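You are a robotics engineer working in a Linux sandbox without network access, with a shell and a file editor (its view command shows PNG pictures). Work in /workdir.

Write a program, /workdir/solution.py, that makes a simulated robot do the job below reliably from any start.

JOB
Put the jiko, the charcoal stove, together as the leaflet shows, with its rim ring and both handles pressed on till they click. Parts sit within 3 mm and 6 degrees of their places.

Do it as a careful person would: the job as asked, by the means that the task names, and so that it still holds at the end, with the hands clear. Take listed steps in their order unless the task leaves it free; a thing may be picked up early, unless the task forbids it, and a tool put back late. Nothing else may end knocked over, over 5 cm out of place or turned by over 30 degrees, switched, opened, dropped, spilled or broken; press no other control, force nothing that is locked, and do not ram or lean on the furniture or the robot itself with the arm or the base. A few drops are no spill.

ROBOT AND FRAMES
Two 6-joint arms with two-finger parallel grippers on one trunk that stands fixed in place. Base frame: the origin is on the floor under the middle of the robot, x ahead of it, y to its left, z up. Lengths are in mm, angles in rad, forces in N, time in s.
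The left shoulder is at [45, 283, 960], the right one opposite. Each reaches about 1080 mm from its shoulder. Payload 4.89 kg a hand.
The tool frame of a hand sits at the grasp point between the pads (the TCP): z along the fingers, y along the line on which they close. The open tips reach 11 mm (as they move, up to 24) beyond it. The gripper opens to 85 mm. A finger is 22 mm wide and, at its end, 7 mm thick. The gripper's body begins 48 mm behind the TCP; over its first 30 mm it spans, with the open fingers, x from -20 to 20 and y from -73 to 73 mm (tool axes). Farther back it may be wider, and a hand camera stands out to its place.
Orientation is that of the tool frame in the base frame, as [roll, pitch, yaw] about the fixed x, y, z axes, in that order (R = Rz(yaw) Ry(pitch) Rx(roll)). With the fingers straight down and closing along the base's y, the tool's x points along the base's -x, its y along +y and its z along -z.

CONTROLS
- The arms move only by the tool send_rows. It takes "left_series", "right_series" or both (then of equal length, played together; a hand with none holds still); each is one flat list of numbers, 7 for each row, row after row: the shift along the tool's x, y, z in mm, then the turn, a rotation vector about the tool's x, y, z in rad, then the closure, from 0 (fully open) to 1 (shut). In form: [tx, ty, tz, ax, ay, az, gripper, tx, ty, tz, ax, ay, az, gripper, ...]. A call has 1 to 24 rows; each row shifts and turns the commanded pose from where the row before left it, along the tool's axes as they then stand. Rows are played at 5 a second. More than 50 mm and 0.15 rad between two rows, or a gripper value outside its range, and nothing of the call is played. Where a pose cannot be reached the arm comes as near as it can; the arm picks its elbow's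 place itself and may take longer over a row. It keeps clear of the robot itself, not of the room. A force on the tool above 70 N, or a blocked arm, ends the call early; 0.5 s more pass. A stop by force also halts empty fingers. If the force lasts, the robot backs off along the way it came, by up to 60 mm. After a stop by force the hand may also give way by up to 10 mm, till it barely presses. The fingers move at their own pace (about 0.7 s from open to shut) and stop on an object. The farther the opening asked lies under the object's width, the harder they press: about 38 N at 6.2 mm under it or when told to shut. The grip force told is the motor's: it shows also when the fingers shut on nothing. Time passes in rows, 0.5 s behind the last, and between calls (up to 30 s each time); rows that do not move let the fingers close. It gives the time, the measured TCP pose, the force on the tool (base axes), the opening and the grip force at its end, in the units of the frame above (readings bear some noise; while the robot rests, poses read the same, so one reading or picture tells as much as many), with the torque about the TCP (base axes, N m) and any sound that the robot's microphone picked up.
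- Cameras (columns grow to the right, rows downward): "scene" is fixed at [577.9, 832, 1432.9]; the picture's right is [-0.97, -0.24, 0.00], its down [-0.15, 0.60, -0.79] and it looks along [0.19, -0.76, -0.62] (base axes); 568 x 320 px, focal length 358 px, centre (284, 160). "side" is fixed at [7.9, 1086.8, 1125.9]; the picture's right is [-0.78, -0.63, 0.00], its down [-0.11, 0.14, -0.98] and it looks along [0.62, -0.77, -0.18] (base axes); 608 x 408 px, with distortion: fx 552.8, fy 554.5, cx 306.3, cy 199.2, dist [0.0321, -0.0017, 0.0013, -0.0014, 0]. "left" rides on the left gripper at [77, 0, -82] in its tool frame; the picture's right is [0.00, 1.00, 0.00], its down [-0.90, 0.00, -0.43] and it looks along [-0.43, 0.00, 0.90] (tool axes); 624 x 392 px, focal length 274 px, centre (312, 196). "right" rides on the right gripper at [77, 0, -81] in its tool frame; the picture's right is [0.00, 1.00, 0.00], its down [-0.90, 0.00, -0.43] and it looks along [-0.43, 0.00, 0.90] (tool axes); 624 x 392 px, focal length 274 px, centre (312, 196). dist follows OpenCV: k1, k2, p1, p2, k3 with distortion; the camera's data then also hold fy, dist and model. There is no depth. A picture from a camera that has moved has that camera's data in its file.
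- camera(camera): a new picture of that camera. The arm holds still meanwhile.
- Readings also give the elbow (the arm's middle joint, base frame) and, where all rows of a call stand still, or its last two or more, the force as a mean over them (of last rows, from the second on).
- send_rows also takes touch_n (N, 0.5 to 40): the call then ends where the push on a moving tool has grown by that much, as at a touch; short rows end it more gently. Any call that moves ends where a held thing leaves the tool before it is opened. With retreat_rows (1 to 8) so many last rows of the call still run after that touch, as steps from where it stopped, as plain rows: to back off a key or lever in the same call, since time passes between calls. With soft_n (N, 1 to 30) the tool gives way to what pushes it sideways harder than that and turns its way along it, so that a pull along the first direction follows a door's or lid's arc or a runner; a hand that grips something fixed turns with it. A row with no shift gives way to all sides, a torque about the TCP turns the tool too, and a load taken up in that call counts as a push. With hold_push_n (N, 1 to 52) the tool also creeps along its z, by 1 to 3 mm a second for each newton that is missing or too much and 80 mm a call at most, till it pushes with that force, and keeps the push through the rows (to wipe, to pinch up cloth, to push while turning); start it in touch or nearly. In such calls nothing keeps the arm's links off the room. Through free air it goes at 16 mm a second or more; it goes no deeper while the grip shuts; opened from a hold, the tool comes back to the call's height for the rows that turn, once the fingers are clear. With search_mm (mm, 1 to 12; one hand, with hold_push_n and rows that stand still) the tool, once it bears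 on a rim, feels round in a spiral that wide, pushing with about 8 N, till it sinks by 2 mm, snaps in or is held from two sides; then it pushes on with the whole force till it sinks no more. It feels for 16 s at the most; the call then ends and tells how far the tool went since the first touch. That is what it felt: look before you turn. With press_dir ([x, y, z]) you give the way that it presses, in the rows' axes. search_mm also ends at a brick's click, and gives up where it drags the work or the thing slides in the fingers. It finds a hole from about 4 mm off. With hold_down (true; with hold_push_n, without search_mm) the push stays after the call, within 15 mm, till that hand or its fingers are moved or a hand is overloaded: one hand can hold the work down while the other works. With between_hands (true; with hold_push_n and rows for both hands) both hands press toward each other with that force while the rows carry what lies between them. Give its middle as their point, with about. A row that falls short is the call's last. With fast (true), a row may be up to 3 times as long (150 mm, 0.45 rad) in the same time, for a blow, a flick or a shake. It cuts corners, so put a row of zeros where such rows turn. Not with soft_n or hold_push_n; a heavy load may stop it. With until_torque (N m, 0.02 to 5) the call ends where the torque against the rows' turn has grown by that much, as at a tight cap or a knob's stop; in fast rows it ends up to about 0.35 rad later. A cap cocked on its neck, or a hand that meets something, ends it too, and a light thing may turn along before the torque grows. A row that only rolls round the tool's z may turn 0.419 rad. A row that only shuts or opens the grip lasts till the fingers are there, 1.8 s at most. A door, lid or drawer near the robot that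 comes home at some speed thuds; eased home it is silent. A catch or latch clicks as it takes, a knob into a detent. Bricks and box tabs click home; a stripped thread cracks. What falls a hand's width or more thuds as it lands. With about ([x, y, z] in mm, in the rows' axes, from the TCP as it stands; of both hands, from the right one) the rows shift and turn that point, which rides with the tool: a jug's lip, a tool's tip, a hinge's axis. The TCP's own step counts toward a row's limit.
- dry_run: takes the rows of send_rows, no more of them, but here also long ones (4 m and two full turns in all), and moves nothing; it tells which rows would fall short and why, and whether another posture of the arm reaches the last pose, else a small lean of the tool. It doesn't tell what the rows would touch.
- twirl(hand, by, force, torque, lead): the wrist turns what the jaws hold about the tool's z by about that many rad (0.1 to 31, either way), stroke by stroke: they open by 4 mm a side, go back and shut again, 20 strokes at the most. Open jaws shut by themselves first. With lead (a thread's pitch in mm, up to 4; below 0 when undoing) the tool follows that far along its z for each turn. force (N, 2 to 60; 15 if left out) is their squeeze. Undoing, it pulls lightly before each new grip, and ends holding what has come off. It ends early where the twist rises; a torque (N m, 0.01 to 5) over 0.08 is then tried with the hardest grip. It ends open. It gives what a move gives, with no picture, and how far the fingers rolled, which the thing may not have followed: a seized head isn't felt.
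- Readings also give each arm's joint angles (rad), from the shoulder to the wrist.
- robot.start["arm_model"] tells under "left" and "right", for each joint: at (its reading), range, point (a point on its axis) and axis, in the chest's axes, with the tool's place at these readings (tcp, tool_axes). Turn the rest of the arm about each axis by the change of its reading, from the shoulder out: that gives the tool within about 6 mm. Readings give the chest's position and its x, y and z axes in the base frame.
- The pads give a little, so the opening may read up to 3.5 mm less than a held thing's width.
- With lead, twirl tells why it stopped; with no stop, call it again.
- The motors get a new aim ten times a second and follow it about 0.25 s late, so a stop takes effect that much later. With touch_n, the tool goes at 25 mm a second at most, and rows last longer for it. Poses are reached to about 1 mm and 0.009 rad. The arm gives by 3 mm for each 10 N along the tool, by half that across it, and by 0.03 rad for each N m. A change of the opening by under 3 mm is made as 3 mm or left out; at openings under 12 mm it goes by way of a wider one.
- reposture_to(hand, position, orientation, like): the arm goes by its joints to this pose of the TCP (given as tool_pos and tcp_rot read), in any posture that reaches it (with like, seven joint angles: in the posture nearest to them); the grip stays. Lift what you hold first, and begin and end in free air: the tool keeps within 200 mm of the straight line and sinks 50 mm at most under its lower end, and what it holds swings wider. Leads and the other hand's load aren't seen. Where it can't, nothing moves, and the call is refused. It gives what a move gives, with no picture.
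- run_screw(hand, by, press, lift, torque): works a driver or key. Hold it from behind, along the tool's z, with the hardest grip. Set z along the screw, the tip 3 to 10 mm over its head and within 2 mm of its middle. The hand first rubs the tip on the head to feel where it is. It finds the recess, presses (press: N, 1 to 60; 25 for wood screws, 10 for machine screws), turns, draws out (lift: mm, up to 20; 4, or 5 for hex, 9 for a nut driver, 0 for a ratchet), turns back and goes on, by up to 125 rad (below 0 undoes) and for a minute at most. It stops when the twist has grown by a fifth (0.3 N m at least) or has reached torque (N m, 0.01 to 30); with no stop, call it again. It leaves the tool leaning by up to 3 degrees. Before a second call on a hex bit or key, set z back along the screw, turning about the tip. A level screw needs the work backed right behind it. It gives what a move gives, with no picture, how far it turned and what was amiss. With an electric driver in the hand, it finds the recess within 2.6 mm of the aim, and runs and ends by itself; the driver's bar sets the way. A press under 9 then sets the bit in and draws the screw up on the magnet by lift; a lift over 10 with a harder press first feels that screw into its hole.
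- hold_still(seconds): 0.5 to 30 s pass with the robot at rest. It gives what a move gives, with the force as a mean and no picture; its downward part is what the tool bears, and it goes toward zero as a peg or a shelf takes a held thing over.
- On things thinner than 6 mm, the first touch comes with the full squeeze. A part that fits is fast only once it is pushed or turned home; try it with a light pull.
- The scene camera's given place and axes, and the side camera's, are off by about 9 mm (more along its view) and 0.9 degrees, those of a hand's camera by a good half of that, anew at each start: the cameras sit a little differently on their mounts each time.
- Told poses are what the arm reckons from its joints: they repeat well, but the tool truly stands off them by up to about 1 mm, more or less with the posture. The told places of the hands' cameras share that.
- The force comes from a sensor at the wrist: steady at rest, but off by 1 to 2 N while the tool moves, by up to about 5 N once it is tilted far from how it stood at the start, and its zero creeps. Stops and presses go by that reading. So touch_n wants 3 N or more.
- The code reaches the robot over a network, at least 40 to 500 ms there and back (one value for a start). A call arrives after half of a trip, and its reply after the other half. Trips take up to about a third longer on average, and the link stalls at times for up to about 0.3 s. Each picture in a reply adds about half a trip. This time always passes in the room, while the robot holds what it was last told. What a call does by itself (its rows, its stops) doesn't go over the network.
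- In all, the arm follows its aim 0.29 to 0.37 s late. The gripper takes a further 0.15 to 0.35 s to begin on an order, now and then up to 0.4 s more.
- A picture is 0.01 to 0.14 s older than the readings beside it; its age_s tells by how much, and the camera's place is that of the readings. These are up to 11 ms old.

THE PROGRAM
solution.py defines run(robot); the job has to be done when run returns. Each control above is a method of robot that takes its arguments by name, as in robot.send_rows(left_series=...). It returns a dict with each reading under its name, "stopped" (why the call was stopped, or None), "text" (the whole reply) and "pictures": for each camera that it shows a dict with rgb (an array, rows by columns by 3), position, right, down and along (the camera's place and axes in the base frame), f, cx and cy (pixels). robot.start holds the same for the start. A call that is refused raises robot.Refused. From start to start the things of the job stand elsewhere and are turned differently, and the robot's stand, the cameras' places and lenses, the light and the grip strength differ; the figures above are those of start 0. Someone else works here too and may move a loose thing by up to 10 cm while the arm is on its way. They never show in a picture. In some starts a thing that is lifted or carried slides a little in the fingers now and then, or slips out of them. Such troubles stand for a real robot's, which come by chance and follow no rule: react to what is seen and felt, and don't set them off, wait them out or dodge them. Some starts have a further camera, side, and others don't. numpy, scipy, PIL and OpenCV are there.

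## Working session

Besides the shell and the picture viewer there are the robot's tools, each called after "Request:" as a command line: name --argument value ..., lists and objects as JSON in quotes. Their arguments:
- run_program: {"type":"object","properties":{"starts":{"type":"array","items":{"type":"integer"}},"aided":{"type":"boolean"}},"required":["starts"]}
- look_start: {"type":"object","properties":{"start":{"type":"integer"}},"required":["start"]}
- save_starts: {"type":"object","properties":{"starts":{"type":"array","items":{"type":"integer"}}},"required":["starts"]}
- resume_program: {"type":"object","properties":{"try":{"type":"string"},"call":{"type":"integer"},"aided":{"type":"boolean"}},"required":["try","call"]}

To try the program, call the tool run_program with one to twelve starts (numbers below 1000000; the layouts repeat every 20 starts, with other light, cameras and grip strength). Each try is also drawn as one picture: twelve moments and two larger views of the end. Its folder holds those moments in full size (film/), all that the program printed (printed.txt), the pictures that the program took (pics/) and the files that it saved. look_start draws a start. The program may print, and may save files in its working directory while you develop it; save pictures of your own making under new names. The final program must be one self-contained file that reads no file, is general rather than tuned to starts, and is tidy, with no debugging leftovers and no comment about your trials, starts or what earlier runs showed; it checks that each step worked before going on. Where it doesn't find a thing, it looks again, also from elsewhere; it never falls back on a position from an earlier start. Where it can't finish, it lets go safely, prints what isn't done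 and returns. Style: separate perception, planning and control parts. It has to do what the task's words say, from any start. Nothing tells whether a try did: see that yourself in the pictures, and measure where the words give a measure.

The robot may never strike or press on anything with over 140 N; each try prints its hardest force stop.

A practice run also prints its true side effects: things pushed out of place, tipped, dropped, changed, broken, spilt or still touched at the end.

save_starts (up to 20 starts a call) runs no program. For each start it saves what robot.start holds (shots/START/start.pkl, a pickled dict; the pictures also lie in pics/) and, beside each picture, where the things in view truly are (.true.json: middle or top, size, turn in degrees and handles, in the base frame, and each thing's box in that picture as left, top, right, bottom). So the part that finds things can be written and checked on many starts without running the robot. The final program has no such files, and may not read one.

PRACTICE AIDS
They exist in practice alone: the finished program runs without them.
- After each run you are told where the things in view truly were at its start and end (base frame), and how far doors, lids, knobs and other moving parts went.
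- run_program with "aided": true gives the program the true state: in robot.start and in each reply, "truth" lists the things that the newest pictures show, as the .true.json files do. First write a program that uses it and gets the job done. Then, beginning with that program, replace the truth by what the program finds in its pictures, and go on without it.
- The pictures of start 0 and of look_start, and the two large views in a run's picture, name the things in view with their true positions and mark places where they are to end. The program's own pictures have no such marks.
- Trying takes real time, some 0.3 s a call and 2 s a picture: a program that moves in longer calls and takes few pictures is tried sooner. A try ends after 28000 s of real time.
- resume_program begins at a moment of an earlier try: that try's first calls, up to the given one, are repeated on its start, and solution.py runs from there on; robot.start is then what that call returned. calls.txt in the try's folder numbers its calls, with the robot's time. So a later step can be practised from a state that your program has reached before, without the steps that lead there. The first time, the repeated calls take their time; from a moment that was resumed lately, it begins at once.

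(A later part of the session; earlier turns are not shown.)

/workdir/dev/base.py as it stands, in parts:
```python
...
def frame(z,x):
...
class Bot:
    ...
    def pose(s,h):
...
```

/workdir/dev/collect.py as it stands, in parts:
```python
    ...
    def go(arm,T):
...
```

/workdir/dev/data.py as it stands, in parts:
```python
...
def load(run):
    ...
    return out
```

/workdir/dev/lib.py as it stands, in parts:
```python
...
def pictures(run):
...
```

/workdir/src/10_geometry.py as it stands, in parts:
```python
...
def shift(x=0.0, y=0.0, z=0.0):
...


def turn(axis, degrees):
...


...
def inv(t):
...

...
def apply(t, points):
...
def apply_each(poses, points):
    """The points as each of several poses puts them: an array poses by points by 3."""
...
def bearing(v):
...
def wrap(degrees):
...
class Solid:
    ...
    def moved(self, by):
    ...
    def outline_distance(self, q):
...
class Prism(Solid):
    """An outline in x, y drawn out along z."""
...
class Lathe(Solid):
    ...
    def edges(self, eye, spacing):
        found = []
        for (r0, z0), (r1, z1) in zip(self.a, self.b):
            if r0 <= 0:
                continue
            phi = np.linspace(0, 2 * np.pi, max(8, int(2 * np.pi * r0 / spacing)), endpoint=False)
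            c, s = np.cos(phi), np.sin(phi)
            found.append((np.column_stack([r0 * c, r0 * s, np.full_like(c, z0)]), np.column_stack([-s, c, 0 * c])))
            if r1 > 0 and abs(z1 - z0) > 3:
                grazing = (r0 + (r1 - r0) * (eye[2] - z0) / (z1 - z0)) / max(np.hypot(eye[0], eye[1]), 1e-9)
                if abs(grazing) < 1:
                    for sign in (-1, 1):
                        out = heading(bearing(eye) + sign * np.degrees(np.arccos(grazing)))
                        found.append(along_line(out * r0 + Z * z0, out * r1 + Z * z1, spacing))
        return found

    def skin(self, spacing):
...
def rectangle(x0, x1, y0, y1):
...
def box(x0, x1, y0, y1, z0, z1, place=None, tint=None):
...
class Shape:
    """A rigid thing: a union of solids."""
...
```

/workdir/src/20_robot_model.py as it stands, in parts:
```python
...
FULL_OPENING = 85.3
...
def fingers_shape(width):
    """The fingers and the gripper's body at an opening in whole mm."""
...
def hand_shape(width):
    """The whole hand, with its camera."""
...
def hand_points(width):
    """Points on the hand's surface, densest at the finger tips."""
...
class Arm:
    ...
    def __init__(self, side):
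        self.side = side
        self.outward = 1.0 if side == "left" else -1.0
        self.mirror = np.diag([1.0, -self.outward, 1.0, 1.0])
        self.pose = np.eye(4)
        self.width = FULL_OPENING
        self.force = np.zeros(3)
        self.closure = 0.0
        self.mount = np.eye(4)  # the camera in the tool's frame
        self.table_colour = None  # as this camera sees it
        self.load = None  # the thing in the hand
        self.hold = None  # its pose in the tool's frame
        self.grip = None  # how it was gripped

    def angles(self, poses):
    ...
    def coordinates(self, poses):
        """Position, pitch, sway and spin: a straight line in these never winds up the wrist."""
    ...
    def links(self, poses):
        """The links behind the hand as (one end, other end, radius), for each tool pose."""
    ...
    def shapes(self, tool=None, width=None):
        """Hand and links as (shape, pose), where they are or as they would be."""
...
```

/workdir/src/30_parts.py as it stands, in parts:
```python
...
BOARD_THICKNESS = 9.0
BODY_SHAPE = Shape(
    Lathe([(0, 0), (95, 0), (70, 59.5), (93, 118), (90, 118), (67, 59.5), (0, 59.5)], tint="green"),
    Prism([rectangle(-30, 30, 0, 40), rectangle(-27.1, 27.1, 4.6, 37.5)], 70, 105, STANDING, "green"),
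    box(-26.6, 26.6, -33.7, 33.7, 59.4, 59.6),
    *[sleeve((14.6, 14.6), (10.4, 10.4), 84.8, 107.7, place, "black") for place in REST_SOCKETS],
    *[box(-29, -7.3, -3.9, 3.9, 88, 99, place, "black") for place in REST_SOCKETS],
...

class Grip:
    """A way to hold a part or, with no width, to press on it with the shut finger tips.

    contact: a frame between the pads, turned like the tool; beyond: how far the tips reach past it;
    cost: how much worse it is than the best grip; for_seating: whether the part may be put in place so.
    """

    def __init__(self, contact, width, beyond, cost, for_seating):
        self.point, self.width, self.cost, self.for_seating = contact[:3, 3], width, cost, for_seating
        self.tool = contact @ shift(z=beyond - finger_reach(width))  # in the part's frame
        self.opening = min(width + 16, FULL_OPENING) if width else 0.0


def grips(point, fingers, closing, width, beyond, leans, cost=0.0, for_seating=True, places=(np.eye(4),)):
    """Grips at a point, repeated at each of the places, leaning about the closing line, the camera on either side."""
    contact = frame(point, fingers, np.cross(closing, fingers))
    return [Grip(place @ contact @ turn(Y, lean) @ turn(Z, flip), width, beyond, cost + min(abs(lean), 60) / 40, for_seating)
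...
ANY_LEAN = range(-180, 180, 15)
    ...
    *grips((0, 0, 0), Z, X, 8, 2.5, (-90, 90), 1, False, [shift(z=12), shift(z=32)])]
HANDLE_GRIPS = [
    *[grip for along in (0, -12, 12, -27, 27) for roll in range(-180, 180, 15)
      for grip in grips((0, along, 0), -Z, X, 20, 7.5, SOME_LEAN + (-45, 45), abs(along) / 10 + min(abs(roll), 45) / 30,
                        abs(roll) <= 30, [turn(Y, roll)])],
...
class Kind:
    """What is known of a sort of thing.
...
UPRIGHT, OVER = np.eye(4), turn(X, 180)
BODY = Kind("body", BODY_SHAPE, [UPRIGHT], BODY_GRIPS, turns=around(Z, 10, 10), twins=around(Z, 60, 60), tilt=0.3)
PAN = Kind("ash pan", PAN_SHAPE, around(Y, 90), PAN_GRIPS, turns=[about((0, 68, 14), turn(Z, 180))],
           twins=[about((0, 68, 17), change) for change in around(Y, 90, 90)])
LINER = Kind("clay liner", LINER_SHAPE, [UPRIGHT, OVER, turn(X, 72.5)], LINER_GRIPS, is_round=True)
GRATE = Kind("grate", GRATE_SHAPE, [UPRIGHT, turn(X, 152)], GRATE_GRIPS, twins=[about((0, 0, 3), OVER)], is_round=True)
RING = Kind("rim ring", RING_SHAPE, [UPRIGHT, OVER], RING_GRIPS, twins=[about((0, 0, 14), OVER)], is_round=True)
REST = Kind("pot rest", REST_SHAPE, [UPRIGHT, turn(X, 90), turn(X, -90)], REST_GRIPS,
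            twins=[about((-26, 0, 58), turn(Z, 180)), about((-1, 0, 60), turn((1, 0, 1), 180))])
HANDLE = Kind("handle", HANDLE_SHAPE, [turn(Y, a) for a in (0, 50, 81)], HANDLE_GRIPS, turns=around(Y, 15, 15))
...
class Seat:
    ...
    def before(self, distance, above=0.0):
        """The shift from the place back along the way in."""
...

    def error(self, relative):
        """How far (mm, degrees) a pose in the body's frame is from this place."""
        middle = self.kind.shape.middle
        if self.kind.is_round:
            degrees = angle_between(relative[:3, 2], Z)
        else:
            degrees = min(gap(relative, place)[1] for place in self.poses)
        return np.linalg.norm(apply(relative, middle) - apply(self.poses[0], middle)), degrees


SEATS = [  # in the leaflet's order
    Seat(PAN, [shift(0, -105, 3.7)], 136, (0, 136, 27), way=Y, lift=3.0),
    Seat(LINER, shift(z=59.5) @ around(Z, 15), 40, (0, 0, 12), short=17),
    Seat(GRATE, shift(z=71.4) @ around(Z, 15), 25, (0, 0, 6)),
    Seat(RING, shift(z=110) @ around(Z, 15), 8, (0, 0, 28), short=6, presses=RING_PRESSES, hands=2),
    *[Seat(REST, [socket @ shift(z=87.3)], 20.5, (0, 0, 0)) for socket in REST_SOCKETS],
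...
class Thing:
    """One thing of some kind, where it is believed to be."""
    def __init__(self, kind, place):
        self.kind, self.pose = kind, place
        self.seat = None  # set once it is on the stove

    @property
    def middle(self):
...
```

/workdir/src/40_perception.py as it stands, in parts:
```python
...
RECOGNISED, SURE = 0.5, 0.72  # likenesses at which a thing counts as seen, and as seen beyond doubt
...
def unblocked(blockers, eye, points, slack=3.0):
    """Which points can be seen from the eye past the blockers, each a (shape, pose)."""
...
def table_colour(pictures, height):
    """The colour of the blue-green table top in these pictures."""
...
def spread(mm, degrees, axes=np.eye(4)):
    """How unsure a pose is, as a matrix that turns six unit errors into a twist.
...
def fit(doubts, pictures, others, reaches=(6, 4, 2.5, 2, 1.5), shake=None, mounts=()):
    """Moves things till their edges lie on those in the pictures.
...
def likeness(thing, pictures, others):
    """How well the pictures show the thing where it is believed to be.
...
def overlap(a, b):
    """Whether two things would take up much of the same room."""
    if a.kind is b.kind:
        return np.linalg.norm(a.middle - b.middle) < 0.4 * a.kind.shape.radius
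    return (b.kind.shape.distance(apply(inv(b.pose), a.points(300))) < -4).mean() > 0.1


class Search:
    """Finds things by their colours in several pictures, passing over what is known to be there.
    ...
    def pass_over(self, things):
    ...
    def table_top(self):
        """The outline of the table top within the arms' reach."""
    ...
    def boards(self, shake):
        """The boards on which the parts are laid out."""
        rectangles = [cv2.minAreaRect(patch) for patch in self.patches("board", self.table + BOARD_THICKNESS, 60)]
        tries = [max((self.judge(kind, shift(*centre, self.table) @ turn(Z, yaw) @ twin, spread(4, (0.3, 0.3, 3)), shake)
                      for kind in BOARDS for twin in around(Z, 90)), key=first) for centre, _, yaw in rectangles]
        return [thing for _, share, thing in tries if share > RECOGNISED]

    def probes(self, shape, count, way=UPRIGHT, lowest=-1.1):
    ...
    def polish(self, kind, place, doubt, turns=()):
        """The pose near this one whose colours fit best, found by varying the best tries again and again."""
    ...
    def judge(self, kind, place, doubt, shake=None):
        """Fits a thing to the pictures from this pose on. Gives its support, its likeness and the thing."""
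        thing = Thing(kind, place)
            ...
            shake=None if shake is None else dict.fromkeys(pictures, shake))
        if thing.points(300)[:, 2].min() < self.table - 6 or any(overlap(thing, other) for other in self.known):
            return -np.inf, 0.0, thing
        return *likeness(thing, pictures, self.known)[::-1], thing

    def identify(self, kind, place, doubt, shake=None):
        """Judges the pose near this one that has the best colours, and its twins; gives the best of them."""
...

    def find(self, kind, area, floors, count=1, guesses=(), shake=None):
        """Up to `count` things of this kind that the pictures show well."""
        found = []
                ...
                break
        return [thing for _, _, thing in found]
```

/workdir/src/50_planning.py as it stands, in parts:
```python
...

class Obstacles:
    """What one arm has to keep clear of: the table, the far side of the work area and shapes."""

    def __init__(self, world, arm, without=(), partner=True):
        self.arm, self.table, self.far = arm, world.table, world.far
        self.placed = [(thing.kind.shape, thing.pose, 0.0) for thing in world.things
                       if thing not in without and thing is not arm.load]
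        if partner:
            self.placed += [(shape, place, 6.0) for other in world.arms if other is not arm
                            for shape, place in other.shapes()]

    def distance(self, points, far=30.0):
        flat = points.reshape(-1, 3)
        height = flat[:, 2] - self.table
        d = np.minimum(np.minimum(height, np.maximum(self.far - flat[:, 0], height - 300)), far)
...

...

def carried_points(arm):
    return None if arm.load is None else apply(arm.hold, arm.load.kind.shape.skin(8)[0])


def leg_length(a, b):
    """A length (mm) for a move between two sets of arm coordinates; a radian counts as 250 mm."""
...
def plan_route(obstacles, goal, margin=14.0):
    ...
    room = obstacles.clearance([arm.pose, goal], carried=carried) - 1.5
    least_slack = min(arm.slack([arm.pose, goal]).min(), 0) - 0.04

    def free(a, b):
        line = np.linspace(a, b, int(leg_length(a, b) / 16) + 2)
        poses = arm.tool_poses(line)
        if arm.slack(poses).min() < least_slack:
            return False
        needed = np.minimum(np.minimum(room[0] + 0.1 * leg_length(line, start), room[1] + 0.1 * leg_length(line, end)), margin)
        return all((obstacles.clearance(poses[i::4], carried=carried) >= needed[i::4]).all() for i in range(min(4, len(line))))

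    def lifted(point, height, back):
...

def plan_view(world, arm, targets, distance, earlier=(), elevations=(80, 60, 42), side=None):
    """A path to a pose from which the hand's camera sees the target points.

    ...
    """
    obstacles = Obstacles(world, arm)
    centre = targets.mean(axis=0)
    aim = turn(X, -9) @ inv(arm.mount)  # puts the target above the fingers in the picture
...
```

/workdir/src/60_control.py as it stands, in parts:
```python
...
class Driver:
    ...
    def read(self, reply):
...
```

View /workdir/leaf0_big.png

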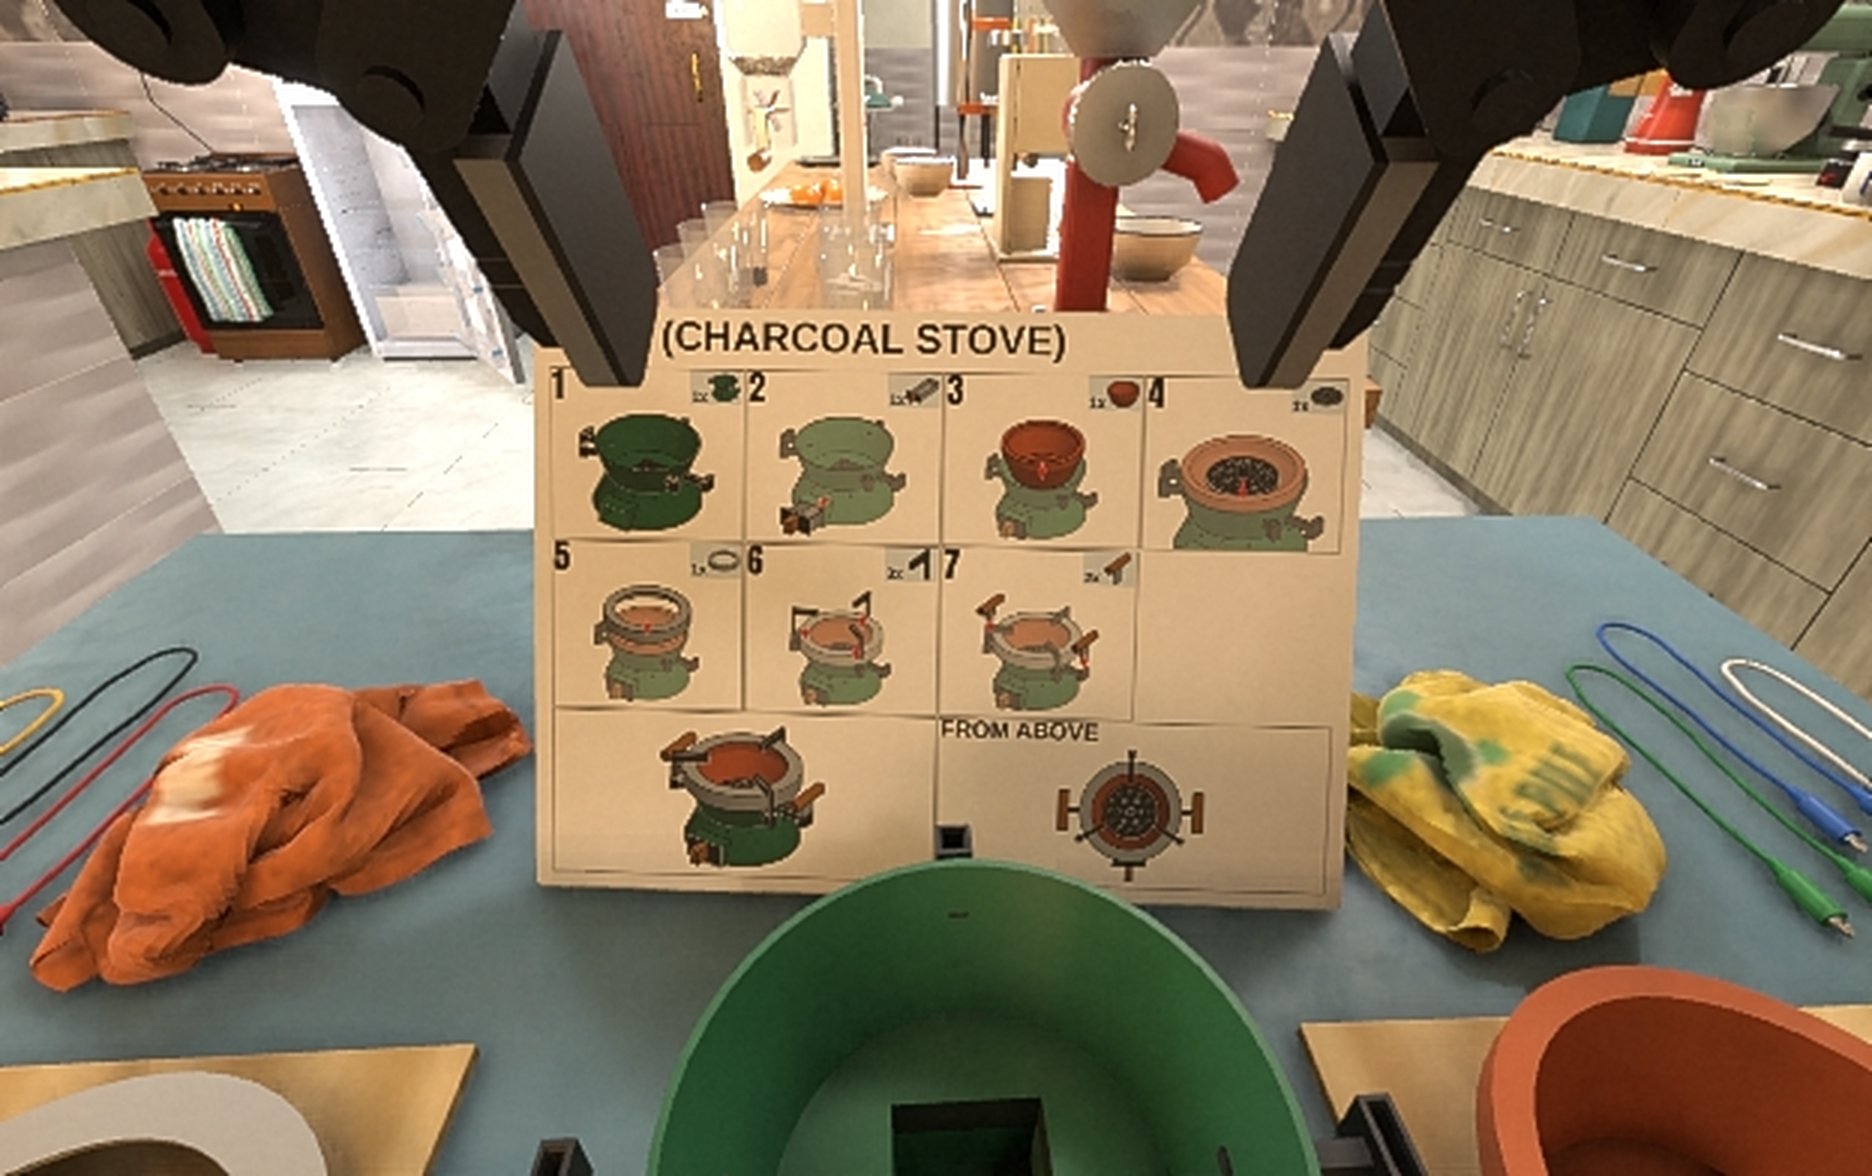

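```bash
cd /workdir; python - <<'E'
import re
def sub(f,a,b,n=1):
    s=open(f).read(); assert s.count(a)>=1,(f,a); open(f,'w').write(s.replace(a,b) if n==0 else s.replace(a,b,n))
# parts
sub('src/30_parts.py','''HANDLE_GRIPS = [
''','''HANDLE_GRIPS = [
    *grips((0, 0, 0), -Z, Y, 79, 3, ANY_LEAN, 1),
''')
sub('src/30_parts.py','''    def error(self, relative):''','''    def stations(self):
        """The shifts at which the part passes on its way in: high over the entry, before it, half in and let go."""
        return np.array([self.before(self.entry + 10, HOVER), self.before(self.entry + 10),
                         self.before((self.entry + self.short) / 2), self.before(self.short)])

    def error(self, relative):''')
sub('src/30_parts.py','''class Grip:''','''STANDOFF = 60.0  # how far before a grip the hand stops for a last look
HOVER = 40.0  # how high over the way in a part is brought before it is measured


class Grip:''')
sub('src/30_parts.py','''        self.opening = min(width + 16, FULL_OPENING) if width else 0.0
''','''        self.opening = min(width + 16, FULL_OPENING) if width else 0.0

    def approach(self):
        """Tool poses in the part's frame, from the grip back to where the hand stands off."""
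        return self.tool @ np.array([shift(z=-back) for back in (0, 14, 32, STANDOFF)])
''')
sub('src/30_parts.py','''        self.seat = None  # set once it is on the stove
''','''        self.seat = None  # set once it is on the stove
        self.clicked = False
''')
sub('src/20_robot_model.py','''        self.hold = None  # its pose in the tool's frame
        self.grip = None  # how it was gripped
''','''        self.grip = None  # how it is held

    @property
    def hold(self):
        """The load's pose in the tool's frame."""
        return inv(self.grip.tool)
''')
# perception
sub('src/40_perception.py','''        if thing.points(300)[:, 2].min() < self.table - 6 or any(overlap(thing, other) for other in self.known):
            return -np.inf, 0.0, thing
''','''        if thing.points(300)[:, 2].min() < self.table - 6 or any(overlap(thing, other) for other in self.known):
            return -np.inf, 0.0, thing
''')
sub('src/40_perception.py','''    return (b.kind.shape.distance(''','''    if {a.kind, b.kind} == {BODY, PAN}:  # the pan's room is no part of the body's shape
        return False
    return (b.kind.shape.distance(''')
sub('src/40_perception.py','''    def find(self, kind, area, floors, count=1, guesses=(), shake=None):
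        """Up to `count` things of this kind that the pictures show well."""''','''    def find(self, kind, area, floors, count=1, guesses=(), shake=None):
        """Up to `count` things of this kind that the pictures show well, each with its support and likeness."""''')
sub('src/40_perception.py','''        return [thing for _, _, thing in found]
''','''        return found
''')
sub('src/40_perception.py','''        return [thing for _, share, thing in tries if share > RECOGNISED]
''','''        return [best for best in tries if best[1] > RECOGNISED]
''')
E
cat > src/45_world.py <<'E'
class World:
    """What is believed about the table and the things on it, and how pictures change that belief."""

    def __init__(self, arms):
        self.arms, self.things, self.body = arms, [], None
        self.table = 760.0  # the height of a usual table, till the body shows the true one
        self.top = Prism([rectangle(450, 1100, -750, 750)], -1, 0)  # its outline
        self.far = 1000.0  # things that are no part of the job may stand beyond this x

    def other(self, arm):
        return self.arms[arm is self.arms[0]]

    def besides(self, *things):
        return [thing for thing in self.things if thing not in things]

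    def loose(self, kind):
        return [thing for thing in self.things if thing.kind is kind and thing.seat is None]

    def seated(self):
        return [thing for thing in self.things if thing.seat is not None]

    def occupant(self, seat):
        return next((thing for thing in self.things if thing.seat is seat), None)

    def error(self, thing):
        """How far (mm, degrees) a part is from its place on the stove."""
        return thing.seat.error(inv(self.body.pose) @ thing.pose)

    def margin(self, points):
        """How far inside the table's outline the points are."""
        return -self.top.outline_distance(np.reshape(points, (-1, 3))[:, :2])

    def area(self, near=None, reach=150.0):
        """Where things may lie: on the table, this side of the far limit and, if asked, near a point."""
        low, high = self.top.low[:2], np.array([self.far + 40, self.top.high[1]])
        if near is not None:
            near = np.clip(near[:2], low, high)
            low, high = np.maximum(low, near - reach), np.minimum(high, near + reach)
        window = np.float32(rectangle(low[0], high[0], low[1], high[1]))
        return cv2.intersectConvexConvex(np.float32(self.top.a), window)[1][:, 0].astype(float)

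    def floors(self):
        """The heights at which a part may lie: on the table or on a board."""
        return self.table + np.array([1, BOARD_THICKNESS])

    def move(self, thing, place):
        """Puts a thing at this pose. The body stays level on the table and takes along all that is on it."""
        if thing is self.body:
            place = shift(*place[:2, 3], self.table) @ turn(Z, bearing(place[:3, 0]))
            for part in self.seated():
                part.pose = place @ inv(thing.pose) @ part.pose
        thing.pose = place
        for arm in self.arms:
            if arm.load is thing:
                arm.grip.tool = inv(place) @ arm.pose

    def read_scene(self, pictures):
        """From the first pictures: the table, where the cameras sit on the hands, and the things."""
        for arm in self.arms:
            arm.table_colour = table_colour([picture for picture in pictures if picture.arm is arm], self.table)
        shake = spread(3, 0.3)
        search = Search(pictures, [], self.table - 60)
        self.add(search, search.find(BODY, self.area(), self.table + np.arange(-50, 51, 25), shake=shake))
        if not self.things:
            return
        self.body = self.things[0]
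        self.calibrate(pictures)
        self.top = Prism([Search(pictures, [], self.table).table_top()], -1, 0)
        search = Search(pictures, self.things, self.table, self.top)
        self.far = max(self.far, self.body.pose[0, 3] + 120)
        for kind in (LINER, GRATE, RING):
            self.add(search, search.find(kind, self.area(), [self.table + 5], shake=shake))
        self.add(search, search.boards(shake))
        self.calibrate(pictures)
        self.look_for((PAN, REST, HANDLE), pictures)

    def add(self, search, found):
        things = [thing for _, _, thing in found]
        self.things += things
        search.pass_over(things)

    def calibrate(self, pictures):
        fit({thing: spread(8, 2) for thing in self.things}, pictures, [], (10, 7, 5, 3, 2, 1.5), mounts=self.arms)
        self.table = self.body.pose[2, 3]
        self.move(self.body, self.body.pose)

    def look_for(self, kinds, pictures, near=None, reach=150.0):
        """Adds the parts of these kinds that are missing, where the pictures show them."""
        search = Search(pictures, self.things, self.table, self.top)
        for kind in kinds:
            missing = sum(seat.kind is kind for seat in SEATS) - sum(thing.kind is kind for thing in self.things)
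            self.add(search, search.find(kind, self.area(near, reach), self.floors(), missing) if missing else [])

    def locate(self, thing, pictures):
        """Measures a loose part anew, weighing the other ways in which it might lie. Tells whether it was seen."""
        search = Search(pictures, self.besides(thing), self.table)
        doubt = spread(4, 6)
        tries = [search.judge(thing.kind, thing.pose, doubt), search.identify(thing.kind, thing.pose, doubt)]
        if max(tries, key=first)[1] < SURE:
            tries += search.find(thing.kind, self.area(thing.middle), self.floors())
        return self.accept(thing, tries)

    def locate_body(self, pictures):
        """Searches for the body, with all that is on it, round its last place. Tells whether it was seen."""
        stove = [self.body, *self.seated()]
        shape = Shape(*[solid.moved(inv(self.body.pose) @ thing.pose) for thing in stove for solid in thing.kind.shape.solids])
        kind = Kind("stove", shape, [UPRIGHT], turns=BODY.turns, twins=BODY.twins, tilt=BODY.tilt)
        search = Search(pictures, self.besides(*stove), self.table)
        return self.accept(self.body, search.find(kind, self.area(self.body.middle), [self.table], guesses=[self.body.pose]))

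    def accept(self, thing, tries):
        _, share, best = max(tries, key=first, default=(0, 0, None))
        if share > RECOGNISED:
            self.move(thing, best.pose)
        return share > RECOGNISED

    def doubt(self, thing):
        """How a thing may have moved unseen: the body along the table, a held part between the pads."""
        if thing is self.body:
            return spread((2, 2, 0.7), (0.15, 0.15, 1.5))
        for arm in self.arms:
            if arm.load is thing:
                return spread((2.5, 0.8, 2.5), (1.5, 5, 1.5), pose(-thing.kind.shape.middle) @ arm.grip.tool)
        return spread(2.5, 3)

    def track(self, thing, pictures):
        """Follows a thing from where it was believed to be. Tells whether it was seen."""
        search = Search(pictures, self.besides(thing), self.table)
        doubt, shake = self.doubt(thing), spread(1, 0.15)
        tries = [search.judge(thing.kind, thing.pose, doubt, shake)]
        if tries[0][1] < SURE:
            tries.append(search.judge(thing.kind, search.polish(thing.kind, thing.pose, 3 * doubt), doubt, shake))
        return self.accept(thing, tries)

    def refine(self, things, pictures):
        """Measures things finely against each other, as the hand that took the first picture has to meet them."""
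        copies = {Thing(thing.kind, thing.pose): self.doubt(thing) for thing in things}
        shake = {**dict.fromkeys(pictures, spread(1.2, 0.2)), pictures[0]: spread(0.1, 0.03)}
        fit(copies, pictures, self.besides(*things), (4, 2.5, 2, 1.5), shake)
        for thing, measured in zip(things, copies):
            self.move(thing, measured.pose)


E
python - <<'E'
s=open('/workdir/src/50_planning.py').read()
a=s.index('class Obstacles:'); b=s.index('    def distance(self, points, far=30.0):')
s=s[:a]+'''class Obstacles:
    """What one arm has to keep clear of: the table, the far side of the work area, things and the other arm.

    partner: the poses of the other arm's tool, if not the one that it has now.
    """

    def __init__(self, world, arm, without=(), partner=None):
        self.world, self.arm, self.table, self.far = world, arm, world.table, world.far
        other = world.other(arm)
        self.placed = [(thing.kind.shape, thing.pose, 0.0) for thing in world.besides(arm.load, *without)]
        self.placed += [(shape, place, 6.0) for tool in ([other.pose] if partner is None else partner)
                        for shape, place in other.shapes(tool)]

'''+s[b:]
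s=s.replace('''def carried_points(arm):''','''def arms_apart(world, arm, poses, partner=None, width=None):
    """The smallest gap between the arm at these tool poses and the other arm."""
    obstacles = Obstacles(world, arm, world.things, partner)
    obstacles.table = -np.inf
    return obstacles.clearance(poses, width, carried_points(arm)).min()


def carried_points(arm):''')
s=s.replace('''    least_slack = min(arm.slack([arm.pose, goal]).min(), 0) - 0.04
''','''    least_slack = min(arm.slack([arm.pose, goal]).min(), 0) - 0.04

    def over_table(poses):
        return obstacles.world.margin(apply_each(np.array(poses), carried).mean(axis=1)).min()
''')
s=s.replace('''        if arm.slack(poses).min() < least_slack:
            return False
''','''        if arm.slack(poses).min() < least_slack:
            return False
        if carried is not None and over_table(poses) < min(over_table([arm.pose, goal]), 80) - 30:
            return False
''')
s=s.replace('''def plan_view(world, arm, targets, distance, earlier=(), elevations=(80, 60, 42), side=None):''','''def plan_view(world, arm, targets, distance, earlier=(), elevations=(80, 60, 42), side=None, partner=None):''')
s=s.replace('''    obstacles = Obstacles(world, arm)
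    centre''','''    obstacles = Obstacles(world, arm, partner=partner)
    centre''')
s=s.rstrip()+'''


def survey_poses(arm, dice=None):
    """Tool poses from which one hand's camera sees its half of the table from all sides; with dice, other such poses."""
    poses = []
    for eye, target in (((600, 480), (790, 430)), ((740, 720), (790, 330)), ((890, 430), (720, 350)),
                        ((800, 270), (830, -30)), ((580, 160), (850, 20)), ((700, 70), (790, 430))):
        eye, target = (np.array([x, y * arm.outward, z]) for (x, y), z in ((eye, 1150.0), (target, 760.0)))
        if dice is not None:
            eye, target = eye + dice.uniform(-60, 60, 3) * [1, 1, 0], target + dice.uniform(-120, 120, 3) * [1, 1, 0]
        poses.append(frame(eye, target - eye, np.cross(Z, target - eye)) @ inv(arm.mount))
    return [tool for tool in poses if arm.slack(tool)[0] > 0]


def strain(arm, poses):
    """A cost for each tool pose: endless out of reach, rising with the lean and toward the ends of the ranges."""
    flat = np.reshape(poses, (-1, 4, 4))
    slack = arm.slack(flat)
    cost = np.arccos(np.clip(-flat[:, 2, 2], -1, 1)) + 6 * np.maximum(0.3 - slack, 0)
    return np.where(slack > 0.03, cost, np.inf).reshape(np.shape(poses)[:-2])


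def crowding(room, least=1.2, enough=6.0):
    """A cost for the smallest of these gaps."""
    room = np.min(room)
    return 2 * max(enough - room, 0) / enough if room >= least else np.inf


def cheapest(costs, surcharge, tries=600):
    """The least total, and its index, of an array of costs and a surcharge that is slow to work out."""
    best = np.inf, None
    for flat in np.argsort(costs, axis=None)[:tries]:
        index = np.unravel_index(flat, costs.shape)
        if costs[index] >= best[0]:
            break
        best = min(best, (costs[index] + surcharge(*index), index), key=first)
    return best


class Handling:
    """What it costs one arm to handle a thing with each of some grips.

    The costs of reach come as arrays over the grips; those of room, which take longer, for one grip at a time.
    places: the poses through which the thing is taken, from where it is gripped to where it is let go.
    """

    def __init__(self, world, arm, thing, ways, places):
        self.world, self.arm, self.thing, self.grips, self.places = world, arm, thing, ways, np.array(places)
        self.tools = np.array([grip.tool for grip in ways])
        self.obstacles = Obstacles(world, arm, [thing], partner=())
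        self.taking_room = functools.cache(self.taking_room)

    def taking(self):
        poses = self.places[:, None] @ self.tools
        poses = np.concatenate([poses, poses[[0, -1]] @ shift(z=-STANDOFF)])
        return strain(self.arm, poses).max(axis=0) + [grip.cost for grip in self.grips]

    def own_room(self, n):
        """The gap between the open hand and the thing itself."""
        grip = self.grips[n]
        points = apply_each(grip.approach(), hand_points(round(grip.opening)))
        return self.thing.kind.shape.distance(points.reshape(-1, 3)).min() if grip.width else np.inf

    def taking_room(self, n):
        grip, clearance = self.grips[n], self.obstacles.clearance
        cost = crowding(clearance(self.places @ grip.tool, grip.width))
        for place in self.places[[0, -1]][:len(self.places)]:
            cost = cost if np.isinf(cost) else max(cost, crowding(clearance(place @ grip.approach(), grip.opening)))
        return cost if np.isinf(cost) else cost + crowding(self.own_room(n))

    def seating(self, seat):
        """The costs of reach for each grip and each of the seat's poses."""
        poses = (self.world.body.pose @ seat.stations()[[0, -1], None] @ seat.poses)[:, None] @ self.tools[:, None]
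        starts = self.arm.coordinates(self.places[0] @ self.tools)[:, None]
        travel = leg_length(starts, self.arm.coordinates(poses[0]).reshape(*poses.shape[1:3], 6)) / 700
        unfit = [[0 if grip.for_seating else np.inf] for grip in self.grips]
        return strain(self.arm, np.concatenate([poses, poses[1:] @ shift(z=-STANDOFF)])).max(axis=0) + travel + unfit

    def seating_room(self, seat, n, m):
        grip, places = self.grips[n], self.world.body.pose @ seat.stations() @ seat.poses[m]
        cost = crowding(self.obstacles.clearance(places[-1] @ grip.approach(), grip.opening), 0.5)
        if np.isfinite(cost):
            cost = max(cost, crowding(self.obstacles.clearance(places @ grip.tool, grip.width), 0.5))
        blockers = [(seat.kind.shape, np.eye(4)), (fingers_shape(round(grip.width)), grip.tool)]
        return cost + 0.7 * (not unblocked(blockers, (grip.tool @ self.arm.mount)[:3, 3], seat.tip[None], 14.0)[0])

    def best_seating(self, seat, n=0):
        return cheapest(self.seating(seat)[n], functools.partial(self.seating_room, seat, n))


def plan_seating(world, arm, seat):
    """The pose, in the body's frame, in which the arm can seat its load as it holds it; or None."""
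    index = Handling(world, arm, arm.load, [arm.grip], [arm.load.pose]).best_seating(seat)[1]
    return None if index is None else seat.poses[index]


def plan_pick(world, thing, seat):
    """An arm and a grip with which to seat the part or, failing that, to hand it over; or None."""
    handlings = [Handling(world, arm, thing, thing.kind.grips, [thing.pose]) for arm in world.arms]
    taking = np.array([handling.taking() for handling in handlings])

    def seating_room(a, n, m):
        cost = handlings[a].taking_room(n)
        return cost if np.isinf(cost) else cost + handlings[a].seating_room(seat, n, m)

    index = cheapest(taking[..., None] + [handling.seating(seat) for handling in handlings], seating_room, 3000)[1]
    if index is not None:
        return world.arms[index[0]], thing.kind.grips[index[1]]
    order = (np.unravel_index(flat, taking.shape) for flat in np.argsort(taking, axis=None)[:np.isfinite(taking).sum()])
    free = ((world.arms[a], thing.kind.grips[n]) for a, n in order if np.isfinite(handlings[a].taking_room(n)))
    return next((choice for choice in itertools.islice(free, 40) if plan_handover(world, *choice, thing, seat)), None)


def plan_handover(world, giver, given, thing, seat):
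    """Where to hold out a part that is held with the given grip, and the grip for the other hand; or None."""
    taker = world.other(giver)
    handling = Handling(world, taker, thing, [grip for grip in thing.kind.grips if grip.for_seating], [thing.pose])
    seating = handling.seating(seat)
    spread_of_hands = np.arccos(np.clip(handling.tools[:, :3, 2] @ given.tool[:3, 2], -1, 1))
    costs = seating.min(axis=1) + [grip.cost for grip in handling.grips] + np.abs(spread_of_hands - 1.7)
    meetings = {}

    def surcharge(n):
        grip = handling.grips[n]
        points = apply_each(inv(given.tool) @ grip.approach(), hand_points(round(grip.opening))).reshape(-1, 3)
        cost = crowding(hand_shape(round(given.opening)).distance(points), 3, 10)
        if np.isfinite(cost):
            cost += crowding(handling.own_room(n))
        if np.isfinite(cost):
            cost += cheapest(seating[n], functools.partial(handling.seating_room, seat, n))[0] - seating[n].min()
        if np.isfinite(cost):
            meetings[n] = plan_meeting(world, thing, {giver: given, taker: grip})
            cost += 0 if meetings[n] is not None else np.inf
        return cost

    index = cheapest(costs, surcharge, 150)[1]
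    return None if index is None else (meetings[index[0]], handling.grips[index[0]])


def plan_meeting(world, thing, hands):
    """A pose of the part, low over the table, at which both arms can hold it with their grips; or None."""
    left, right = (hands[arm].tool[:3, 2] for arm in world.arms)
    into_v = inv(frame(thing.kind.shape.middle, right - left, right + left + 1e-3))
    spots = itertools.product(world.top.low[0] + np.array([110, 190]), range(-360, 361, 90), world.table + np.array([130, 200, 280]))
    turns = [turn(Z, yaw) @ turn(Y, pitch) @ turn(X, roll) @ frame((0, 0, 0), Y, -Z) @ into_v
             for yaw, pitch, roll in itertools.product((0, -30, 30), (0, -30, -60), (0, -20, 20))]
    places = (np.array([pose(spot) for spot in spots])[:, None] @ turns).reshape(-1, 4, 4)
    costs = sum(strain(arm, places[:, None] @ grip.approach()[[0, -1]]).max(axis=1) for arm, grip in hands.items())
    obstacles = {arm: Obstacles(world, arm, [thing], partner=()) for arm in hands}
    skin = thing.kind.shape.skin(8)[0]

    def room(i):
        for arm, grip in hands.items():
            if obstacles[arm].clearance(places[i] @ grip.approach(), grip.opening, apply(inv(grip.tool), skin)).min() < 16:
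                return np.inf
        return 0 if links_apart({arm: places[i] @ grip.tool for arm, grip in hands.items()}) > 25 else np.inf

    index = cheapest(costs + (places[:, 2, 3] - world.table) / 100, room, 120)[1]
    return None if index is None else places[index]


def links_apart(tools):
    """The smallest gap between the links of the two arms with their tools at these poses."""
    balls = [np.concatenate([np.insert(np.linspace(a[0], b[0], 8), 3, radius, axis=1) for a, b, radius in arm.links(tool)])
             for arm, tool in tools.items()]
    return (np.linalg.norm(balls[0][:, None, :3] - balls[1][:, :3], axis=2) - balls[0][:, 3:] - balls[1][:, 3]).min()


def plan_hands(world, thing, ways, places, count):
    """Grips, by arm, for one hand or for two on opposite sides that follow a thing through the places; or None."""
    handlings = [Handling(world, arm, thing, ways, places) for arm in world.arms]
    costs = np.array([handling.taking() for handling in handlings])
    if count == 1:
        index = cheapest(costs, lambda a, n: handlings[a].taking_room(n))[1]
        return None if index is None else {world.arms[index[0]]: ways[index[1]]}
    points = np.array([grip.point[:2] for grip in ways])
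    pairs = np.array([(n, m) for n in np.flatnonzero(np.isfinite(costs[0]))
                      for m in np.flatnonzero(np.isfinite(costs[1]) & (np.abs(points + points[n]).max(axis=1) < 1))], int).reshape(-1, 2)

    def room(i):
        n, m = pairs[i]
        cost = handlings[0].taking_room(n) + handlings[1].taking_room(m)
        for place in places if np.isfinite(cost) else ():
            apart = arms_apart(world, world.arms[0], place @ ways[n].approach()[[0, -1]], [place @ ways[m].tool], ways[n].opening)
            cost = max(cost, crowding(apart, 8, 20))
        return cost

    index = cheapest(costs[0, pairs[:, 0]] + costs[1, pairs[:, 1]], room, 3000)[1]
    return None if index is None else {arm: ways[n] for arm, n in zip(world.arms, pairs[index])}


def plan_stand(world):
    """Where the body should stand: near the robot, its mouth toward it and room all round. None if it does."""
    body = world.body
    obstacles = Obstacles(world, world.arms[0], [body], partner=())
    obstacles.table = -np.inf
    runway = Shape(box(-45, 45, -300, -105, 4, 60)).skin(15)[0]
    points = np.concatenate([BODY_SHAPE.skin(15)[0], runway])

    def distance_cost(place):
        return (abs(place[0, 3] - world.top.low[0] - 215) + 0.4 * abs(place[1, 3])
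                + 2 * max(abs(wrap(bearing(place[:3, 0]) + 90)) - 8, 0))

    def room_cost(place):
        room = obstacles.distance(apply(place, points), 60.0).min()
        return 2 * (60 - room) if room > 8 else np.inf

    places = [shift(world.top.low[0] + x, y, world.table) @ turn(Z, -90)
              for x in range(190, 320, 25) for y in range(-220, 221, 20)]
    cost, index = cheapest(np.array([distance_cost(place) for place in places]), lambda i: room_cost(places[i]))
    return None if distance_cost(body.pose) + room_cost(body.pose) <= cost + 40 else places[index[0]]


def plan_carry(world, goal):
    """Poses that take the body to the goal, or as far toward it as one grip allows, and the two grips; or None."""
    start = world.body.pose
    obstacles = Obstacles(world, world.arms[0], [world.body], partner=())
    obstacles.table = -np.inf
    skin = BODY_SHAPE.skin(15)[0]
    rotation = wrap(bearing(goal[:3, 0]) - bearing(start[:3, 0]))
    for most, share in itertools.product((100, 65, 45, 25, 0), (1.0, 0.5)):
        degrees, move = np.clip(rotation, -most, most), share * (goal[:3, 3] - start[:3, 3])
        count = int(max(abs(degrees) / 4, np.linalg.norm(move) / 10)) + 2
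        places = np.array([pose(s * move) @ start @ turn(Z, s * degrees) for s in np.linspace(0, 1, count)])
        room = obstacles.distance(apply_each(places, skin)).min(axis=1)
        if room.min() > min(room[0] - 1, 5):
            hands = plan_hands(world, world.body, BODY.grips, places[[0, count // 2, -1]], 2)
            if hands:
                return places, hands
    return None


def plan_exit(world, arm):
    """The tool pose to which a part is drawn clear of where it lay: upward, or along itself out of a socket."""
    obstacles, carried = Obstacles(world, arm), carried_points(arm)
    axes = arm.load.pose[:3, :3].T
    exits = [np.array([pose(way * share) @ arm.pose for share in (0.1, 0.2, 0.4, 0.7, 1.0)])
             for way in (45 * Z, 45 * axes[2], 45 * Z - 25 * arm.pose[:3, 2], -150 * axes[1] + 3 * Z)]
    merits = [obstacles.clearance(poses, carried=carried).min() - 1.5 * i - 100 * (arm.slack(poses).min() < 0)
              for i, poses in enumerate(exits)]
    return exits[np.argmax(merits)][-1]


def plan_set_down(world, arm):
    """A tool pose, turned as now, that holds the load just over a free spot of the table; or None."""
    obstacles, carried = Obstacles(world, arm), carried_points(arm)
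    lowest = apply(arm.pose, np.concatenate([carried, hand_points(round(arm.width))]))[:, 2].min()
    moves = np.array(list(itertools.product(range(-240, 241, 30), range(-450, 451, 30), [world.table + 25 - lowest])))
    poses = np.array([pose(move) @ arm.pose for move in moves])
    safe = (world.margin(arm.load.middle + moves) > arm.load.kind.shape.radius + 30) & (arm.slack(poses) > 0.03)
    index = cheapest(np.where(safe, np.linalg.norm(moves[:, :2], axis=1), np.inf),
                     lambda i: 0 if obstacles.clearance(poses[i], carried=carried)[0] > 14 else np.inf)[1]
    return None if index is None else poses[index]


'''
open('/workdir/src/50_planning.py','w').write(s)
E
grep -n "stopped\|touch" -r runs/00[4-9]*/printed.txt | head -20; sed -n 1,74p dev/base.py | head -80
```

```text
runs/004_start1/printed.txt:12:STOP stopped in row 10 (left hand): the force on the tool changed by as much as was asked; the commanded pose now lies on the row's line, as far along as the tool got
runs/004_start1/printed.txt:14:    left [769.5, 44.9, 817.3] F [0.1, 0.9, 1.0] T [-0.05, 0.0, 0.01] w 33.8 0.6 stopped in row 10 (left hand): the force on the tool changed by as much as was asked; the commanded pose now lies on the row's line, as far along as the tool got []
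runs/004_start1/printed.txt:40:STOP stopped in row 5 (right hand): the force on the tool changed by as much as was asked; the commanded pose now lies on the row's line, as far along as the tool got
runs/004_start1/printed.txt:42:    right [817.7, -303.4, 806.7] F [-0.1, 0.7, -6.9] T [-0.53, 0.02, 0.04] w 14.8 35.9 stopped in row 5 (right hand): the force on the tool changed by as much as was asked; the commanded pose now lies on the row's line, as far along as the tool got []
runs/004_start1/printed.txt:63:stopped in row 5 (right hand): the force on the tool changed by as much as was asked; the commanded pose now lies on the row's line, as far along as the tool got
runs/006_start1/printed.txt:50:STOP stopped in row 3 (right hand): the force on the tool changed by as much as was asked; the commanded pose now lies on the row's line, as far along as the tool got
runs/006_start1/printed.txt:52:    right [769.7, -34.5, 880.5] F [0.3, 1.1, -5.3] T [-0.62, -0.01, 0.01] w 15.6 35.5 stopped in row 3 (right hand): the force on the tool changed by as muc []
runs/006_start1/printed.txt:72:STOP stopped in row 4 (right hand): the force on the tool changed by as much as was asked; the commanded pose now lies on the row's line, as far along as the tool got
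runs/006_start1/printed.txt:74:    right [769.6, 44.9, 845.8] F [-0.7, 0.5, -0.9] T [-0.08, -0.06, 0.0] w 15.6 36.0 stopped in row 4 (right hand): the force on the tool changed by as muc []
runs/006_start1/printed.txt:98:STOP stopped in row 9 (left hand): the force on the tool changed by as much as was asked; the commanded pose now lies on the row's line, as far along as the tool got
runs/006_start1/printed.txt:100:    left [769.1, 130.6, 889.1] F [-0.1, 0.1, 0.7] T [0.16, -0.01, -0.02] w 23.9 35.9 stopped in row 9 (left hand): the force on the tool changed by as much []
runs/006_start1/printed.txt:108:STOP stopped in row 6 (left hand): the force on the tool changed by as much as was asked; the commanded pose now lies on the row's line, as far along as the tool got
runs/006_start1/printed.txt:110:    left [768.4, 129.4, 903.4] F [0.0, -0.2, 0.8] T [-0.01, 0.03, 0.0] w 0.0 25.6 stopped in row 6 (left hand): the force on the tool changed by as much []
runs/006_start1/printed.txt:120:STOP stopped in row 6 (left hand): the force on the tool changed by as much as was asked; the commanded pose now lies on the row's line, as far along as the tool got
runs/006_start1/printed.txt:122:    left [769.2, -40.6, 903.6] F [0.2, 0.0, 0.9] T [0.03, -0.01, 0.01] w 0.0 25.9 stopped in row 6 (left hand): the force on the tool changed by as much []
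runs/008_start1/printed.txt:2:STOP stopped in row 6 (left hand): the force on the tool changed by as much as was asked; the commanded pose now lies on the row's line, as far along as the tool got
runs/008_start1/printed.txt:4:    left [768.5, 130.1, 903.4] F [0.4, -0.1, 0.8] T [0.0, 0.03, 0.02] w 0.0 25.3 stopped in row 6 (left hand): the force on the tool changed by as much []
runs/008_start1/printed.txt:18:STOP stopped in row 6 (left hand): the force on the tool changed by as much as was asked; the commanded pose now lies on the row's line, as far along as the tool got
runs/008_start1/printed.txt:20:    left [770.0, -39.5, 903.6] F [0.3, 0.1, 0.6] T [0.02, 0.03, 0.0] w 0.0 25.6 stopped in row 6 (left hand): the force on the tool changed by as much []
runs/009_start1/printed.txt:47:['stopped', 'text', 't', 'left_tool_pos', 'left_tcp_rot', 'left_force', 'left_wrist_torque', 'left_width', 'left_gripper_force', 'left_joint angles', 'left_elbow', 'right_tool_pos', 'right_tcp_rot', 'right_force', 'right_wrist_torque', 'right_width', 'right_gripper_force', 'right_joint angles', 'right_elbow', "left joints allow a turn about the tool's z of", "right joints allow a turn about the tool's z of", 'chest position', 'chest axes', 'heard', 'truth', 'pictures']
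import numpy as np, pickle, time
from scipy.spatial.transform import Rotation as Rot
from PIL import Image

def unit(v):
    v=np.asarray(v,float); return v/np.linalg.norm(v)
def frame(z,x):
    z=unit(z); x=np.asarray(x,float); x=unit(x-z*(x@z)); return np.column_stack([x,np.cross(z,x),z])
def Rz(a): return Rot.from_euler('z',a,degrees=True).as_matrix()
def Ry(a): return Rot.from_euler('y',a,degrees=True).as_matrix()
def Rx(a): return Rot.from_euler('x',a,degrees=True).as_matrix()
DOWN=np.diag([-1.,1,-1])
CAM_T=np.array([77.,0,-82]); CAM_R=np.column_stack([[0,1,0],[-0.9027,0,-0.4302],[-0.4302,0,0.9027]])
class Bot:
    def __init__(s,robot):
        s.r=robot; s.last=robot.start; s.g={'left':0.,'right':0.}; s.n=0; s.log=[]
    def pose(s,h):
        return np.array(s.last[h+'_tool_pos'],float),Rot.from_euler('xyz',s.last[h+'_tcp_rot']).as_matrix()
    def rows(s,h,p,R,step=40,astep=0.12,g=None):
        p0,R0=s.pose(h); p=np.asarray(p,float)
        rv=Rot.from_matrix(R0.T@R).as_rotvec()
        n=max(1,int(np.ceil(max(np.linalg.norm(p-p0)/step,np.linalg.norm(rv)/astep))))
        out=[];Rc=R0
        for i in range(n):
            out.append(list(Rc.T@(p-p0)/n)+list(rv/n)+[s.g[h] if g is None else g])
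            Rc=Rc@Rot.from_rotvec(rv/n).as_matrix()
        return out
    def send(s,h,rows,**kw):
        r=s.r.send_rows(**{h+'_series':[float(x) for row in rows for x in row]},**kw)
        s.last=r; s.g[h]=rows[-1][6]; return r
    def move(s,h,p,R,step=40,g=None,**kw):
        rows=s.rows(h,p,R,step,g=g)
        for i in range(0,len(rows),24):
            r=s.send(h,rows[i:i+24],**kw)
            if r['stopped']: print('STOP',r['stopped']); break
        q,Q=s.pose(h)
        print('move',h,np.round(p,1),'err',np.round(q-p,1),np.round(np.degrees(Rot.from_matrix(Q@R.T).as_rotvec()),2),'t',r['t'])
        return r
    def look(s,h,cam,at,up=None,xdir=None):
        along=unit(np.asarray(at,float)-cam)
        down=np.asarray(xdir if xdir is not None else [1,0,0],float); down=unit(down-along*(down@along))
        Rc=np.column_stack([np.cross(down,along),down,along])
        R=Rc@CAM_R.T; p=np.asarray(cam,float)-R@CAM_T
        return p,R
    def snap(s,h,name):
        r=s.r.camera(camera=h)
        pic=r['pictures'][h]
        Image.fromarray(pic['rgb']).save(name+'.png')
        pickle.dump((pic,{k:v for k,v in s.last.items() if k!='pictures'}),open(name+'.pkl','wb'))
        p,R=s.pose(h) if h in s.g else (0,0)
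        if h in s.g: print('mount',h,np.round(R.T@(pic['position']-p),2),np.round(R.T@pic['along'],4),np.round(R.T@pic['right'],4))
        return r
def brief(r,h):
    print('   ',h,r[h+'_tool_pos'],'F',r[h+'_force'],'T',r[h+'_wrist_torque'],'w',r[h+'_width'],r[h+'_gripper_force'],(r['stopped'] or '')[:70],[ (k,r[k]) for k in r if 'left' not in k and 'right' not in k and k not in('text','truth','pictures','t','stopped','chest position','chest axes')])

LIM=np.array([[-2.967,2.967],[-1.658,1.954],[0.035,2.862],[-1.152,4.764],[0.05,2.967],[-3.054,3.054]])
def ik(h,p,R):
    M=np.diag([1.,-1,1]) if h=='left' else np.eye(3)
    p=M@np.asarray(p,float); R=M@R@M
    W=p-242*R[:,2]-np.array([60,-420,960.])
    r=np.hypot(W[0],W[1])
    if r<140: return None
    q0=np.arctan2(W[1],W[0])-np.arcsin(134/r)
    phi,d,q6=Rot.from_matrix(Rz(-np.degrees(q0))@R@DOWN).as_euler('YXZ')
    u=np.sqrt(r*r-134**2)-100*np.cos(phi); v=W[2]+100*np.sin(phi)
    c=(u*u+v*v-425**2-392**2)/(2*425*392)
    if abs(c)>1: return None
    q3=np.arccos(c); q1=np.arctan2(u,v)-np.arctan2(392*np.sin(q3),425+392*c)
    return np.array([q0,q1,q3,q1+q3-phi,np.pi/2-d,-q6])
def ok(h,p,R,m=0.15):
    q=ik(h,p,R)
    return q is not None and np.all(q>LIM[:,0]+m) and np.all(q<LIM[:,1]-0.03)
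def H(p=(0,0,0),R=np.eye(3)):
    T=np.eye(4);T[:3,:3]=R;T[:3,3]=p;return T
```

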